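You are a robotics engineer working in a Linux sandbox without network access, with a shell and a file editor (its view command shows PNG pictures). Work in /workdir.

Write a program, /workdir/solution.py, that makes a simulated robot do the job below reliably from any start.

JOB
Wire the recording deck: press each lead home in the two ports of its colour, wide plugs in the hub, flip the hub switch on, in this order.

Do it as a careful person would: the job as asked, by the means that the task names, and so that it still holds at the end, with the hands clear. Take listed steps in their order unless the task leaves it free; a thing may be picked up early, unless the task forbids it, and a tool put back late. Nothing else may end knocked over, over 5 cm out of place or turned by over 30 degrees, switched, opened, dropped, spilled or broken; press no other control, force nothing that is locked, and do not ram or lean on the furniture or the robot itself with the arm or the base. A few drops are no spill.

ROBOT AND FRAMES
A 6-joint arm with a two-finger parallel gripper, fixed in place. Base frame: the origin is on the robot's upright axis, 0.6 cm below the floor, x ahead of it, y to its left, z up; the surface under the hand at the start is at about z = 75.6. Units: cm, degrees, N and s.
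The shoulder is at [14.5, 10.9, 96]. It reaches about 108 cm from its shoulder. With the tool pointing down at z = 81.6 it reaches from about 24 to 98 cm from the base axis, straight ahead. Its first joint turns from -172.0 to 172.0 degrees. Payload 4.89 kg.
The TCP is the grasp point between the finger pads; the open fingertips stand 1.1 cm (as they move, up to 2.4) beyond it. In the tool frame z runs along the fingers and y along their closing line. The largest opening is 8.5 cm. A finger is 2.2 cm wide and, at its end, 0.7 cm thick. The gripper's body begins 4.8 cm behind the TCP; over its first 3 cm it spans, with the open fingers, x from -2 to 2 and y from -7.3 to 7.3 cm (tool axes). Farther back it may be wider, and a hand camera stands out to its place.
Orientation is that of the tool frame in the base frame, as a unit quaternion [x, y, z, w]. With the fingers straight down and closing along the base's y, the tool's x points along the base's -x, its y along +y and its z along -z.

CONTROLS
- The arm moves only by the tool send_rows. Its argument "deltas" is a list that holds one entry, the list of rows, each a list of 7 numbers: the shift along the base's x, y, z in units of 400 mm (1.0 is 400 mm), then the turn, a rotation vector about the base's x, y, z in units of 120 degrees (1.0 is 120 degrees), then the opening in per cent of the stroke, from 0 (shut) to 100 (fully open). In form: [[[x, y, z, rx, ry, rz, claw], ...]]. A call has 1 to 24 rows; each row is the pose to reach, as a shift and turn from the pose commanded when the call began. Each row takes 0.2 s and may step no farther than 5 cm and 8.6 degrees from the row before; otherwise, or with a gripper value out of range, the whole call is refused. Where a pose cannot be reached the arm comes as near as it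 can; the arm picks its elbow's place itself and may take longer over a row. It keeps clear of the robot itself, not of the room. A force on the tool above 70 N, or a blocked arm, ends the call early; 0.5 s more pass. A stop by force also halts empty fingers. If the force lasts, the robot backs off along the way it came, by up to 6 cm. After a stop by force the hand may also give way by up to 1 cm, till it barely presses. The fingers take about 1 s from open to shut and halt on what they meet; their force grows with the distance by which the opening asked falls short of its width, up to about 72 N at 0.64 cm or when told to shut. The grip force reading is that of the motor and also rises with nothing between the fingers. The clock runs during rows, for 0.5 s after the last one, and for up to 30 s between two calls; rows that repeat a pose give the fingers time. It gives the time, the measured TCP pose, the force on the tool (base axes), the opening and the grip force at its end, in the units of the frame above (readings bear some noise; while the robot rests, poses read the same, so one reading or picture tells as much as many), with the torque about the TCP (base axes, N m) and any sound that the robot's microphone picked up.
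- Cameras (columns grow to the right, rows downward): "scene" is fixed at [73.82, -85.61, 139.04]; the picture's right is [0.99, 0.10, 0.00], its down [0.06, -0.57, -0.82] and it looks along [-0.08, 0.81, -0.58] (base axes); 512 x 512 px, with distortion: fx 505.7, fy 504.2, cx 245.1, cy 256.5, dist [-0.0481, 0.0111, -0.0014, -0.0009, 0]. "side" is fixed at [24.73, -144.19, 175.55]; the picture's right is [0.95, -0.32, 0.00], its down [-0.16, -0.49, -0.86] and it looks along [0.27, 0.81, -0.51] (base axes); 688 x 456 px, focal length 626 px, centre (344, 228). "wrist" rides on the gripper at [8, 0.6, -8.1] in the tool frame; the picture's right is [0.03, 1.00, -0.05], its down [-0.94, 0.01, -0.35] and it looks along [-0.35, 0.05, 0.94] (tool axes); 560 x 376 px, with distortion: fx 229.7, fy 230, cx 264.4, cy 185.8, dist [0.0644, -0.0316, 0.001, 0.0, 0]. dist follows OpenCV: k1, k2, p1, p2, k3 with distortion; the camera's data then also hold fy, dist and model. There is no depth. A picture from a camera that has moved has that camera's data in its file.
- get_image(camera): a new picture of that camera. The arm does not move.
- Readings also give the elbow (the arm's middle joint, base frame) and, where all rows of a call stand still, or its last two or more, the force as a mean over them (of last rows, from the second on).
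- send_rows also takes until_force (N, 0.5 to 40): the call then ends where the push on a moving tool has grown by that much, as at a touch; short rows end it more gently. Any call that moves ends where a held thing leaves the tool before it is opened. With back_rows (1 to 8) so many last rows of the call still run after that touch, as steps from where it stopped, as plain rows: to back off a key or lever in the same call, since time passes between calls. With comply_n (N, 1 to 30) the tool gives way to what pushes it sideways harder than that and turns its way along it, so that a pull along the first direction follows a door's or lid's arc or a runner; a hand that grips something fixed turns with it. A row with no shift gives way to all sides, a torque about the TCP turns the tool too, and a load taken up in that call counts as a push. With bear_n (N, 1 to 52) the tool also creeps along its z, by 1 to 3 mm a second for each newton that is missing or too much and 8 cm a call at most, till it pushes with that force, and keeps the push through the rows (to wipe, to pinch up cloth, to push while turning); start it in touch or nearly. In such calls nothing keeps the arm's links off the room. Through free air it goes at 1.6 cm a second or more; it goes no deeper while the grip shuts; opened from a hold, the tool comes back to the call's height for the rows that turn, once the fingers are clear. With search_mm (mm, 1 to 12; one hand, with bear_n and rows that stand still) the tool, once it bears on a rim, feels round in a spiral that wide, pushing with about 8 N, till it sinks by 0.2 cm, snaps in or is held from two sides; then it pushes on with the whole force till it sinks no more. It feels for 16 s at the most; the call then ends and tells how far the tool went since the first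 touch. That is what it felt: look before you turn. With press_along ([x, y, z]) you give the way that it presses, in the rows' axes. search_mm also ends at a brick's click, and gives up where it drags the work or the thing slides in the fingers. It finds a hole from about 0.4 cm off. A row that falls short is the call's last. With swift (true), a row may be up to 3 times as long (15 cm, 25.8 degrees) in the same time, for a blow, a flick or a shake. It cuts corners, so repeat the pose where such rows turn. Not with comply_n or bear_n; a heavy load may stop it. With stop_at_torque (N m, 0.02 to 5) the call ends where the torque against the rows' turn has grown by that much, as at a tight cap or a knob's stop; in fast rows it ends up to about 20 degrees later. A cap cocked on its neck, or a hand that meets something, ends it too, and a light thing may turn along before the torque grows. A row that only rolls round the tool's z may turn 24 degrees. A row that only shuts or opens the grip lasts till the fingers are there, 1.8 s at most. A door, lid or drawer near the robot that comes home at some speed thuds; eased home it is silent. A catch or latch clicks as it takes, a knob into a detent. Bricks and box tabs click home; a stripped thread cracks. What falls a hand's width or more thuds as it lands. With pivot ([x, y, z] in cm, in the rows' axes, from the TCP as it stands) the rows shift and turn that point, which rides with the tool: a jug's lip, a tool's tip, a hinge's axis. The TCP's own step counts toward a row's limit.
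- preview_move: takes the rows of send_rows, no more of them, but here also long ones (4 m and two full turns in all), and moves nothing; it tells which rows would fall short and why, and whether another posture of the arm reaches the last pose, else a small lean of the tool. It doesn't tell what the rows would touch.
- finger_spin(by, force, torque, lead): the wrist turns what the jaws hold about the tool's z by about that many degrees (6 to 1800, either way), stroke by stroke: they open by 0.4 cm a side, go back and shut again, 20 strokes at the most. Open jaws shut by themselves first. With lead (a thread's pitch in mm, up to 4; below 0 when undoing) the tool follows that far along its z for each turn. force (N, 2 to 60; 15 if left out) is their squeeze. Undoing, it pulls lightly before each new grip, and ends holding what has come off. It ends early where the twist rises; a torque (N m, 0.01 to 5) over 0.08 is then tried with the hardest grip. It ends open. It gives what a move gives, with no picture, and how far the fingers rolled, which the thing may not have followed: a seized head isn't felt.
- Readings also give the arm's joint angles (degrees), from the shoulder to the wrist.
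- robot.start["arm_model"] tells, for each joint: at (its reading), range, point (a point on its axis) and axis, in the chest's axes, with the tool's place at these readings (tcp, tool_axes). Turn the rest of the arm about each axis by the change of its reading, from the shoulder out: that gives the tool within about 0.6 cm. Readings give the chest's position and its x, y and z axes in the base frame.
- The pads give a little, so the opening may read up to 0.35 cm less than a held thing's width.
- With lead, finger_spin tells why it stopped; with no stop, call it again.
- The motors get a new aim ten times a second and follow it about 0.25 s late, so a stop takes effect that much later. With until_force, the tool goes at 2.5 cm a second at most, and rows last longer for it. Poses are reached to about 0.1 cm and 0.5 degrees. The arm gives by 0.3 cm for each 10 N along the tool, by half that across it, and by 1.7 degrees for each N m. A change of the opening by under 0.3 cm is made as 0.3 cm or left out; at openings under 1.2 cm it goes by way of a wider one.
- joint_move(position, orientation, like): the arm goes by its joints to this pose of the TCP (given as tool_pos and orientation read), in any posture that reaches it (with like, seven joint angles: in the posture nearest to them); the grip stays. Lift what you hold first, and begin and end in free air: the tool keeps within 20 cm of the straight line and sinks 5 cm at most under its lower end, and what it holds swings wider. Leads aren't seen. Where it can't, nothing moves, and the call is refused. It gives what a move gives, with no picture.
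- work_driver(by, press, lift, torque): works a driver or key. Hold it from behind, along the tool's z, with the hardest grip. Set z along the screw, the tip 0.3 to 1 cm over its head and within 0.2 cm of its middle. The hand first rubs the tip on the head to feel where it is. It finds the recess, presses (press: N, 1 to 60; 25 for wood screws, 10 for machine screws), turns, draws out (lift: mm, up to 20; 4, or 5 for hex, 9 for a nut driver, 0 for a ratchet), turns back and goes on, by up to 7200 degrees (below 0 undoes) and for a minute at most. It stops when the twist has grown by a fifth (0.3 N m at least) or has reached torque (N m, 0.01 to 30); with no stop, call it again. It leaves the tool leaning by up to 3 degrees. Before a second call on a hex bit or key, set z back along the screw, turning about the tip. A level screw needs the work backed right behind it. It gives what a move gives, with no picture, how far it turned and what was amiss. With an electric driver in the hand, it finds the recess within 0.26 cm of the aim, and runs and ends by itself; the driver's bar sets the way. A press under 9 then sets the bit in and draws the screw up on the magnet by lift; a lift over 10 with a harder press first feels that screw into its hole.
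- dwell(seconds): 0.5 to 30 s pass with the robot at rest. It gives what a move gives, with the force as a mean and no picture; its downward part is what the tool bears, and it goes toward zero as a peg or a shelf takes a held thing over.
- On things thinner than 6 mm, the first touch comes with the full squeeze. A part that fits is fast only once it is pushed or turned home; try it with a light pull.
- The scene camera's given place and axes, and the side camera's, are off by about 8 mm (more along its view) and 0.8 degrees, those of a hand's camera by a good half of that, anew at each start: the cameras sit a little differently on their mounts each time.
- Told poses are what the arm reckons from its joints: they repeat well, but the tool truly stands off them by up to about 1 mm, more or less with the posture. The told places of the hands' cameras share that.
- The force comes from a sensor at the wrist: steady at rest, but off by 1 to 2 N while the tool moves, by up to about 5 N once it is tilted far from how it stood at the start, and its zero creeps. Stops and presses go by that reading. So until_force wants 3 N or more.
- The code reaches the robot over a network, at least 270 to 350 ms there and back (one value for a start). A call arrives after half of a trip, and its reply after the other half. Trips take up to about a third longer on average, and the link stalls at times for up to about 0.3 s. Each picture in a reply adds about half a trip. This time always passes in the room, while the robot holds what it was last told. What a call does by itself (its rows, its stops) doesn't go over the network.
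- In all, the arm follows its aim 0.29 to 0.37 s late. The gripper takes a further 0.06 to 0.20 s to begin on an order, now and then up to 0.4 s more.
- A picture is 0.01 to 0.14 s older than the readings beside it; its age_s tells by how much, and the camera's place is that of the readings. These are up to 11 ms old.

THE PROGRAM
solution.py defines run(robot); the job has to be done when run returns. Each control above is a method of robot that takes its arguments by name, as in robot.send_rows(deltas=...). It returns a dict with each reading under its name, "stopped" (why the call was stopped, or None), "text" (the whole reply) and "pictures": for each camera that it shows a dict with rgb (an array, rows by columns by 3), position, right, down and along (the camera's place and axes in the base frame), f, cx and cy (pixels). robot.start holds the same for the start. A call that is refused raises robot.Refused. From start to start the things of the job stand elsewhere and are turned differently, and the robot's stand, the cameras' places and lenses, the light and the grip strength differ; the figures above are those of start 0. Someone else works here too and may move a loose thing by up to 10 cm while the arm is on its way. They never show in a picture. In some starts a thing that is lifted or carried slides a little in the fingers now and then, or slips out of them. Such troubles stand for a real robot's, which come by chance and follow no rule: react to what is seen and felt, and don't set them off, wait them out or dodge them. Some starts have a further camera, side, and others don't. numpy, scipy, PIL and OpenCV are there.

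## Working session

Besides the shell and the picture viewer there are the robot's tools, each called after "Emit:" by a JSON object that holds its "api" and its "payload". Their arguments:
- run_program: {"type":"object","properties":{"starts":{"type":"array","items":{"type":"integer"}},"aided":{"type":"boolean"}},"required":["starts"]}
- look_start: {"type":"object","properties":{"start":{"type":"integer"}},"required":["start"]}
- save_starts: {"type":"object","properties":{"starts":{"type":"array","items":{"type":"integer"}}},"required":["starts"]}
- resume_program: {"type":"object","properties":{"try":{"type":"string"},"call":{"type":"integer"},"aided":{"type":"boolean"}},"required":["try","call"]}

Start 0 reads:
time: 0.0
tool_pos: [58.1, -24.01, 112.53]
orientation: [0.001, 1.0, -0.001, -0.001]
force: [0.0, 0.0, 0.0]
wrist_torque: [0.0, 0.0, 0.0]
opening: 8.52
gripper_force: 0.0
joint angles: [-38.2, 9.0, 0.0, 82.9, 91.8, 90.2, -38.1]
elbow: [11.62, -3.5, 138.0]
chest position: [0.01, 0.0, 96.0]
chest axes: [[1.0, -0.0002, 0.0], [0.0002, 1.0, 0.0], [0.0, 0.0, 1.0]]
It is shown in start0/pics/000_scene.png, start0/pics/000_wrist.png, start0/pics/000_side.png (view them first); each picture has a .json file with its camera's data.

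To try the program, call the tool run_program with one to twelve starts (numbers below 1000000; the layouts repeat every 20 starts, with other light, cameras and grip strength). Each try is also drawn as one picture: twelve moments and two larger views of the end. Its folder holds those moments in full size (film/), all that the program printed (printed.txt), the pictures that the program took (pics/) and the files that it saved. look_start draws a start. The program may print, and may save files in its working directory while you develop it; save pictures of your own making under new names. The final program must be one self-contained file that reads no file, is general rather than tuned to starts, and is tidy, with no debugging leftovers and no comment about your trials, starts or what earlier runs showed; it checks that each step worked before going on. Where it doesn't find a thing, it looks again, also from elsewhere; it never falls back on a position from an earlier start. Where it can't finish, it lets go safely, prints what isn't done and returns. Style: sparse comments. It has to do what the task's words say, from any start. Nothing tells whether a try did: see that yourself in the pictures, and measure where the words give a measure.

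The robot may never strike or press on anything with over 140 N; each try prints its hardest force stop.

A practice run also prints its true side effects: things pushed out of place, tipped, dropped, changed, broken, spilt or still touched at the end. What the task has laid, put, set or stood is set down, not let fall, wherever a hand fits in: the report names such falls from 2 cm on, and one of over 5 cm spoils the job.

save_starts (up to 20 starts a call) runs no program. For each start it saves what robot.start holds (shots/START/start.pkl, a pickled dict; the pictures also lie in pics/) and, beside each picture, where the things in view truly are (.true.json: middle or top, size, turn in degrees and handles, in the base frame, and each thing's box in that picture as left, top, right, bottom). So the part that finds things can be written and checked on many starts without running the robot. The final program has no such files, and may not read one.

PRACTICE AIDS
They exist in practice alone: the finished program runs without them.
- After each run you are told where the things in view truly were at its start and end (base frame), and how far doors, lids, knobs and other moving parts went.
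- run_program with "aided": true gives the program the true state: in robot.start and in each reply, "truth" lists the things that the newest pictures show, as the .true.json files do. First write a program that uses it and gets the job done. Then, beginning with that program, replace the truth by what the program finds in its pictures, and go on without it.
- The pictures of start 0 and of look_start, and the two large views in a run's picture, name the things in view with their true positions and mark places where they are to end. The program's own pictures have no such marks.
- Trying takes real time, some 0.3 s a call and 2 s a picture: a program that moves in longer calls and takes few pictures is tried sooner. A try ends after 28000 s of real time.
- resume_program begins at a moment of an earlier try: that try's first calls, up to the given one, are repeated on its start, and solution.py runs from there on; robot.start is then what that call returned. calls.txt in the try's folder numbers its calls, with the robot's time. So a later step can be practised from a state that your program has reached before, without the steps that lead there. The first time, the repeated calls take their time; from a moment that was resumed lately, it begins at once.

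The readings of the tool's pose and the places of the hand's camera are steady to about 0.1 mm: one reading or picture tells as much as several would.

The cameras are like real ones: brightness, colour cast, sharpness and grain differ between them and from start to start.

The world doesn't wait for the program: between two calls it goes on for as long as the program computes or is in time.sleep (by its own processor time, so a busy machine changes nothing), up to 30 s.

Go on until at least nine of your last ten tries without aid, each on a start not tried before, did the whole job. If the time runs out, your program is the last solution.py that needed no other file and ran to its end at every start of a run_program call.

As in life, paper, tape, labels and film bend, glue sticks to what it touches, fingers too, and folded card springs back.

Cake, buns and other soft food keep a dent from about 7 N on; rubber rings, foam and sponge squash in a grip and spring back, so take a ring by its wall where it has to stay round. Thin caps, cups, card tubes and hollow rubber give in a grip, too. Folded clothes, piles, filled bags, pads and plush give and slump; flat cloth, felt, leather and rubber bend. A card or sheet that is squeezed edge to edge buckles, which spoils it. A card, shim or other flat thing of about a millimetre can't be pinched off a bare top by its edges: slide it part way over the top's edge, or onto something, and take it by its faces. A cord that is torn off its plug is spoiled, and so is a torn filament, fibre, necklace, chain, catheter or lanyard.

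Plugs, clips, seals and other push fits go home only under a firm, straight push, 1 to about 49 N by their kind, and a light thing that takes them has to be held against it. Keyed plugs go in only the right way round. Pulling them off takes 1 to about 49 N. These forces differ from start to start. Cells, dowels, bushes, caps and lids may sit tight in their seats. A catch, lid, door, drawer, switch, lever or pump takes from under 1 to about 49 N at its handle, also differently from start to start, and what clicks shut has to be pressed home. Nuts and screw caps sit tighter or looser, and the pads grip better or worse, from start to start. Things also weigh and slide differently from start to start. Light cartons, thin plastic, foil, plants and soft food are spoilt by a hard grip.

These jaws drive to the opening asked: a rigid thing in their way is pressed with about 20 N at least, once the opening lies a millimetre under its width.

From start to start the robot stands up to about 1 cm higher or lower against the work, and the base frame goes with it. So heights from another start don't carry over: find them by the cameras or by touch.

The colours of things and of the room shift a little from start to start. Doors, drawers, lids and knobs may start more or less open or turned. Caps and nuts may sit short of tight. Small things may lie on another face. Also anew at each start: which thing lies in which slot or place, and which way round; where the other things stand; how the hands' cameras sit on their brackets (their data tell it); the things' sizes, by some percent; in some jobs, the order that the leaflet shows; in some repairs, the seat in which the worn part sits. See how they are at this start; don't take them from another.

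```bash
cd /workdir && ls -laR . | head -50 && cat start0/pics/*.json && nproc && free -g && python3 -c "import cv2, scipy, numpy; print(cv2.__version__, scipy.__version__, numpy.__version__)"
```

```text
.:
total 16
drwxr-xr-x  4 agent agent 4096 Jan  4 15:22 .
drwxr-xr-x 22 root  root  4096 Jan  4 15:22 ..
drwxr-xr-x  2 agent agent 4096 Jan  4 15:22 pics
drwxr-xr-x  3 agent agent 4096 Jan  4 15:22 start0

./pics:
total 8
drwxr-xr-x 2 agent agent 4096 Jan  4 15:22 .
drwxr-xr-x 4 agent agent 4096 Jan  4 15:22 ..

./start0:
total 12
drwxr-xr-x 3 agent agent 4096 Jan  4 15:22 .
drwxr-xr-x 4 agent agent 4096 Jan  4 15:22 ..
drwxr-xr-x 2 agent agent 4096 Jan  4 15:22 pics

./start0/pics:
total 1208
drwxr-xr-x 2 agent agent   4096 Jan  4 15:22 .
drwxr-xr-x 3 agent agent   4096 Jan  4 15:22 ..
-rw-r--r-- 1 agent agent    275 Jan  1  1970 000_scene.json
-rw-r--r-- 1 agent agent 410095 Jan  1  1970 000_scene.png
-rw-r--r-- 1 agent agent    196 Jan  1  1970 000_side.json
-rw-r--r-- 1 agent agent 468426 Jan  1  1970 000_side.png
-rw-r--r-- 1 agent agent    269 Jan  1  1970 000_wrist.json
-rw-r--r-- 1 agent agent 329108 Jan  1  1970 000_wrist.png
{"position": [73.82, -85.61, 139.04], "right": [0.9946, 0.1034, 0.0], "down": [0.0597, -0.5736, -0.817], "along": [-0.0845, 0.8126, -0.5767], "f": 505.7, "cx": 245.1, "cy": 256.5, "fy": 504.2, "dist": [-0.0481, 0.0111, -0.0014, -0.0009, 0], "model": "radial", "age_s": 0.032}{"position": [24.73, -144.19, 175.55], "right": [0.9486, -0.3165, 0.0], "down": [-0.1625, -0.487, -0.8582], "along": [0.2717, 0.814, -0.5134], "f": 626.4, "cx": 344.0, "cy": 228.0, "age_s": 0.018}{"position": [50.21, -23.39, 120.69], "right": [-0.024, 0.9988, 0.0428], "down": [0.9373, 0.0075, 0.3485], "along": [0.3477, 0.0485, -0.9364], "f": 229.7, "cx": 264.4, "cy": 185.8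, "fy": 230.0, "dist": [0.0644, -0.0316, 0.001, 0.0, 0], "model": "radial", "age_s": 0.04}2
               total        used        free      shared  buff/cache   available
Mem:               3           0           3           0           0           3
Swap:              0           0           0
4.12.0 1.16.1 2.3.5
```

View /workdir/start0/pics/000_scene.png

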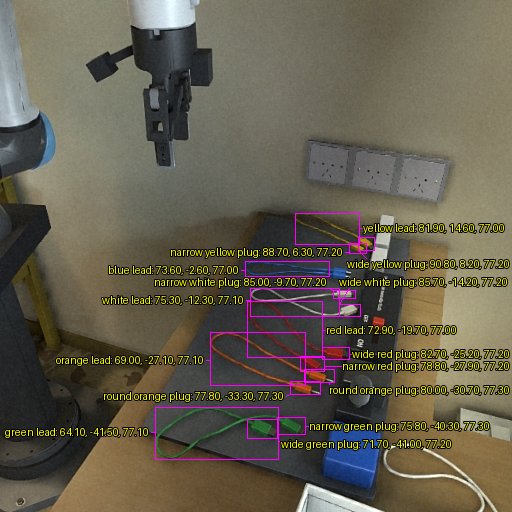

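View /workdir/start0/pics/000_wrist.png

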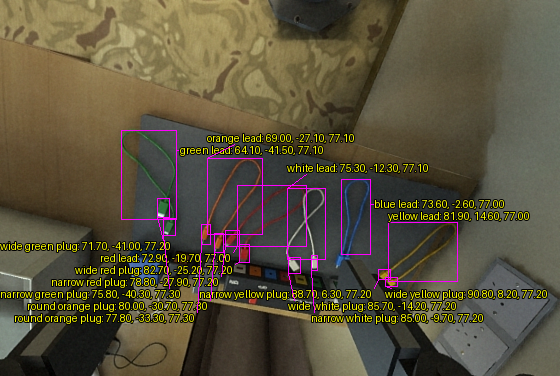

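View /workdir/start0/pics/000_side.png

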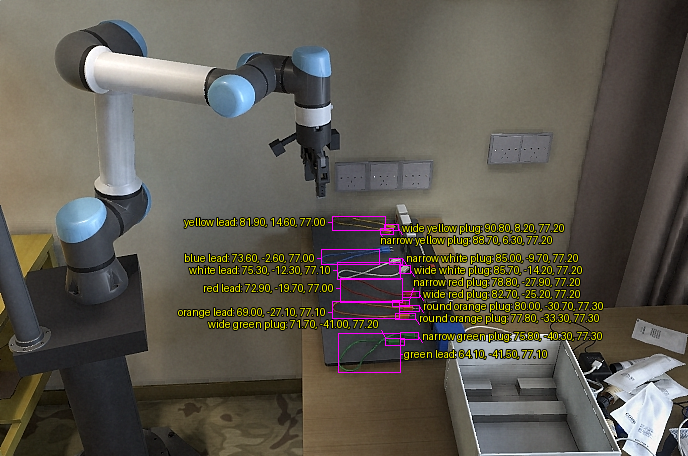

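Emit:
{"api": "save_starts", "payload": {"starts": [0,1,2,3,4,5,6,7,8,9,10,11,12,13,14,15,16,17,18,19]}}

```text
shots/0: start.pkl, pics/000_scene.true.json, pics/000_wrist.true.json, pics/000_side.true.json
shots/1: start.pkl, pics/000_scene.true.json, pics/000_wrist.true.json, pics/000_side.true.json
shots/2: start.pkl, pics/000_scene.true.json, pics/000_wrist.true.json, pics/000_side.true.json
shots/3: start.pkl, pics/000_scene.true.json, pics/000_wrist.true.json, pics/000_side.true.json
shots/4: start.pkl, pics/000_scene.true.json, pics/000_wrist.true.json, pics/000_side.true.json
shots/5: start.pkl, pics/000_scene.true.json, pics/000_wrist.true.json, pics/000_side.true.json
shots/6: start.pkl, pics/000_scene.true.json, pics/000_wrist.true.json, pics/000_side.true.json
shots/7: start.pkl, pics/000_scene.true.json, pics/000_wrist.true.json, pics/000_side.true.json
shots/8: start.pkl, pics/000_scene.true.json, pics/000_wrist.true.json, pics/000_side.true.json
shots/9: start.pkl, pics/000_scene.true.json, pics/000_wrist.true.json, pics/000_side.true.json
shots/10: start.pkl, pics/000_scene.true.json, pics/000_wrist.true.json, pics/000_side.true.json
shots/11: start.pkl, pics/000_scene.true.json, pics/000_wrist.true.json, pics/000_side.true.json
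shots/12: start.pkl, pics/000_scene.true.json, pics/000_wrist.true.json, pics/000_side.true.json
shots/13: start.pkl, pics/000_scene.true.json, pics/000_wrist.true.json, pics/000_side.true.json
shots/14: start.pkl, pics/000_scene.true.json, pics/000_wrist.true.json, pics/000_side.true.json
shots/15: start.pkl, pics/000_scene.true.json, pics/000_wrist.true.json, pics/000_side.true.json
shots/16: start.pkl, pics/000_scene.true.json, pics/000_wrist.true.json, pics/000_side.true.json
shots/17: start.pkl, pics/000_scene.true.json, pics/000_wrist.true.json, pics/000_side.true.json
shots/18: start.pkl, pics/000_scene.true.json, pics/000_wrist.true.json, pics/000_side.true.json
shots/19: start.pkl, pics/000_scene.true.json, pics/000_wrist.true.json, pics/000_side.true.json
```

```bash
cd /workdir && ls shots/0 shots/0/pics && cat shots/0/pics/000_scene.true.json; echo; python3 -c "
import pickle
s=pickle.load(open('shots/0/start.pkl','rb'))
for k,v in s.items():
    if k=='pictures':
        for c,p in v.items(): print(c,{a:(b if a!='rgb' else b.shape) for a,b in p.items()})
    else: print(k,repr(v))
"
```

```text
shots/0:
pics
start.pkl

shots/0/pics:
000_scene.json
000_scene.png
000_scene.true.json
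000_side.json
000_side.png
000_side.true.json
000_wrist.json
000_wrist.png
000_wrist.true.json
{"time_s": 0.0, "things": [{"name": "red lead", "centre": [72.9, -19.7, 77.0], "corners": [[80.8, -24.9, 77.2], [69.2, -13.2, 77.0], [67.1, -14.9, 77.0], [77.3, -26.9, 77.2]], "top_z": 77.3, "box": [247, 301, 322, 357]}, {"name": "wide red plug", "centre": [82.7, -25.2, 77.2], "size": [1.7, 0.9, 4.4], "yaw": -99.0, "tilt": 90, "foot_top_z": [76.8, 77.7], "box": [322, 347, 349, 359]}, {"name": "narrow red plug", "centre": [78.8, -27.9, 77.2], "size": [1.3, 0.9, 4.2], "yaw": -125.0, "tilt": 90, "foot_top_z": [76.8, 77.7], "box": [300, 356, 324, 371]}, {"name": "yellow lead", "centre": [81.9, 14.6, 77.0], "corners": [[89.7, 9.8, 77.2], [77.3, 20.2, 76.7], [75.1, 17.7, 76.9], [87.4, 7.6, 77.2]], "top_z": 77.3, "box": [295, 213, 359, 244]}, {"name": "wide yellow plug", "centre": [90.8, 8.2, 77.2], "size": [1.7, 0.9, 4.4], "yaw": -145.0, "tilt": 90, "foot_top_z": [76.8, 77.7], "box": [358, 237, 374, 250]}, {"name": "narrow yellow plug", "centre": [88.7, 6.3, 77.2], "size": [1.3, 0.9, 4.2], "yaw": -133.0, "tilt": 90, "foot_top_z": [76.8, 77.7], "box": [349, 243, 366, 253]}, {"name": "green lead", "centre": [64.1, -41.5, 77.1], "corners": [[74.1, -39.4, 77.4], [73.7, -39.2, 77.5], [57.2, -43.5, 77.0], [59.0, -46.6, 76.8]], "top_z": 77.6, "box": [155, 407, 278, 459]}, {"name": "wide green plug", "centre": [71.7, -41.0, 77.2], "size": [1.7, 0.9, 4.4], "yaw": -112.0, "tilt": 90, "foot_top_z": [76.8, 77.7], "box": [247, 419, 277, 438]}, {"name": "narrow green plug", "centre": [75.8, -40.3, 77.3], "size": [1.3, 0.9, 4.2], "yaw": -117.0, "tilt": 87, "foot_top_z": [76.8, 77.9], "box": [277, 417, 305, 434]}, {"name": "white lead", "centre": [75.3, -12.3, 77.1], "corners": [[84.0, -15.3, 77.2],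 [83.1, -10.0, 77.2], [68.0, -10.0, 77.1], [68.0, -12.5, 77.3]], "top_z": 77.4, "box": [250, 288, 339, 316]}, {"name": "wide white plug", "centre": [85.7, -14.2, 77.2], "size": [1.7, 0.9, 4.4], "yaw": -57.0, "tilt": 90, "foot_top_z": [76.8, 77.7], "box": [339, 304, 360, 316]}, {"name": "narrow white plug", "centre": [85.0, -9.7, 77.2], "size": [1.3, 0.9, 4.2], "yaw": -80.0, "tilt": 90, "foot_top_z": [76.8, 77.7], "box": [333, 290, 355, 298]}, {"name": "orange lead", "centre": [69.0, -27.1, 77.1], "corners": [[77.9, -29.9, 77.3], [64.1, -22.1, 77.0], [61.8, -24.9, 77.0], [75.7, -32.6, 77.3]], "top_z": 77.4, "box": [210, 332, 305, 385]}, {"name": "round orange plug", "centre": [80.0, -30.7, 77.3], "size": [1.2, 1.1, 4.9], "yaw": -110.0, "tilt": 90, "foot_top_z": [76.8, 77.9], "box": [304, 369, 334, 382]}, {"name": "round orange plug", "centre": [77.8, -33.3, 77.3], "size": [1.2, 1.1, 4.9], "yaw": -108.0, "tilt": 90, "foot_top_z": [76.8, 77.9], "box": [290, 381, 320, 394]}, {"name": "blue lead", "centre": [73.6, -2.6, 77.0], "corners": [[82.4, -3.8, 77.3], [82.6, -2.5, 77.3], [66.3, -0.9, 77.0], [66.2, -4.1, 77.0]], "top_z": 77.4, "box": [245, 261, 329, 276]}]}
stopped None
text 'time: 0.0\ntool_pos: [58.1, -24.01, 112.53]\norientation: [0.001, 1.0, -0.001, -0.001]\nforce: [0.0, 0.0, 0.0]\nwrist_torque: [0.0, 0.0, 0.0]\nopening: 8.52\ngripper_force: 0.0\njoint angles: [-38.2, 9.0, 0.0, 82.9, 91.8, 90.2, -38.1]\nelbow: [11.62, -3.5, 138.0]\nchest position: [0.01, 0.0, 96.0]\nchest axes: [[1.0, -0.0002, 0.0], [0.0002, 1.0, 0.0], [0.0, 0.0, 1.0]]'
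time 0.0
tool_pos [58.1, -24.01, 112.53]
orientation [0.001, 1.0, -0.001, -0.001]
force [0.0, 0.0, 0.0]
wrist_torque [0.0, 0.0, 0.0]
opening 8.52
gripper_force 0.0
joint angles [-38.2, 9.0, 0.0, 82.9, 91.8, 90.2, -38.1]
elbow [11.62, -3.5, 138.0]
chest position [0.01, 0.0, 96.0]
chest axes [[1.0, -0.0002, 0.0], [0.0002, 1.0, 0.0], [0.0, 0.0, 1.0]]
scene {'position': array([ 73.82, -85.61, 139.04]), 'right': array([0.9946, 0.1034, 0.    ]), 'down': array([ 0.0597, -0.5736, -0.817 ]), 'along': array([-0.0845,  0.8126, -0.5767]), 'f': 505.7, 'cx': 245.1, 'cy': 256.5, 'fy': 504.2, 'dist': array([-0.0481,  0.0111, -0.0014, -0.0009,  0.    ]), 'model': 'radial', 'age_s': 0.032, 'rgb': (512, 512, 3)}
wrist {'position': array([ 50.21, -23.39, 120.69]), 'right': array([-0.024 ,  0.9988,  0.0428]), 'down': array([0.9373, 0.0075, 0.3485]), 'along': array([ 0.3477,  0.0485, -0.9364]), 'f': 229.7, 'cx': 264.4, 'cy': 185.8, 'fy': 230.0, 'dist': array([ 0.0644, -0.0316,  0.001 ,  0.    ,  0.    ]), 'model': 'radial', 'age_s': 0.04, 'rgb': (376, 560, 3)}
side {'position': array([  24.73, -144.19,  175.55]), 'right': array([ 0.9486, -0.3165,  0.    ]), 'down': array([-0.1625, -0.487 , -0.8582]), 'along': array([ 0.2717,  0.814 , -0.5134]), 'f': 626.4, 'cx': 344.0, 'cy': 228.0, 'age_s': 0.018, 'rgb': (456, 688, 3)}
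arm_model {'at': [-38.16, 8.97, 0.0, 82.87, 91.81, 90.16, -38.08], 'range': [[-170.0, 170.0], [-95.0, 112.0], [0.0, 0.0], [2.0, 164.0], [-66.0, 273.0], [-170.0, 170.0], [-175.0, 175.0]], 'point': [[6.0, 0.0, 0.0], [14.53, 10.85, 0.0], [14.53, 10.85, 0.0], [11.64, -3.54, 41.98], [42.45, -27.75, 40.72], [50.3, -17.77, 40.72], [58.14, -23.97, 30.72]], 'axis': [[0.0, 0.0, 1.0], [0.6179, 0.7862, 0.0], [0.0, 0.0, 0.0], [0.6179, 0.7862, 0.0], [-0.6179, -0.7862, 0.0], [-0.7862, 0.6179, 0.0004], [-0.002, -0.0019, -1.0]], 'slides': [False, False, False, False, False, False, False], 'tcp': [58.11, -23.99, 16.52], 'tool_axes': [[-1.0, 0.0014, 0.002], [0.0014, 1.0, -0.0019], [-0.002, -0.0019, -1.0]]}
```

```bash
cd /workdir && mkdir -p tmp && cat > tools.py <<'E'
import pickle, numpy as np, cv2, json
from PIL import Image
def start(i): return pickle.load(open(f'/workdir/shots/{i}/start.pkl','rb'))
def grid(ims,n):
    h=max(i.shape[0] for i in ims); w=max(i.shape[1] for i in ims)
    r=(len(ims)+n-1)//n
    o=np.zeros((r*h,n*w,3),np.uint8)
    for k,i in enumerate(ims):
        if i.ndim==2: i=np.dstack([i]*3)
        o[k//n*h:k//n*h+i.shape[0],k%n*w:k%n*w+i.shape[1]]=i
    return o
def up(i,s): return cv2.resize(i,None,fx=s,fy=s,interpolation=cv2.INTER_CUBIC)
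def save(i,n): Image.fromarray(i).save('/workdir/tmp/'+n+'.png')
E
python3 -c "
from tools import *
s=start(0)
save(up(s['pictures']['scene']['rgb'][190:512,130:450],4),'a')
save(up(s['pictures']['wrist']['rgb'],2.5),'b')
save(grid([start(i)['pictures']['scene']['rgb'] for i in range(12)],4),'c')
save(grid([start(i)['pictures']['wrist']['rgb'] for i in range(12)],3),'d')
"
```

```text
(no output)
```

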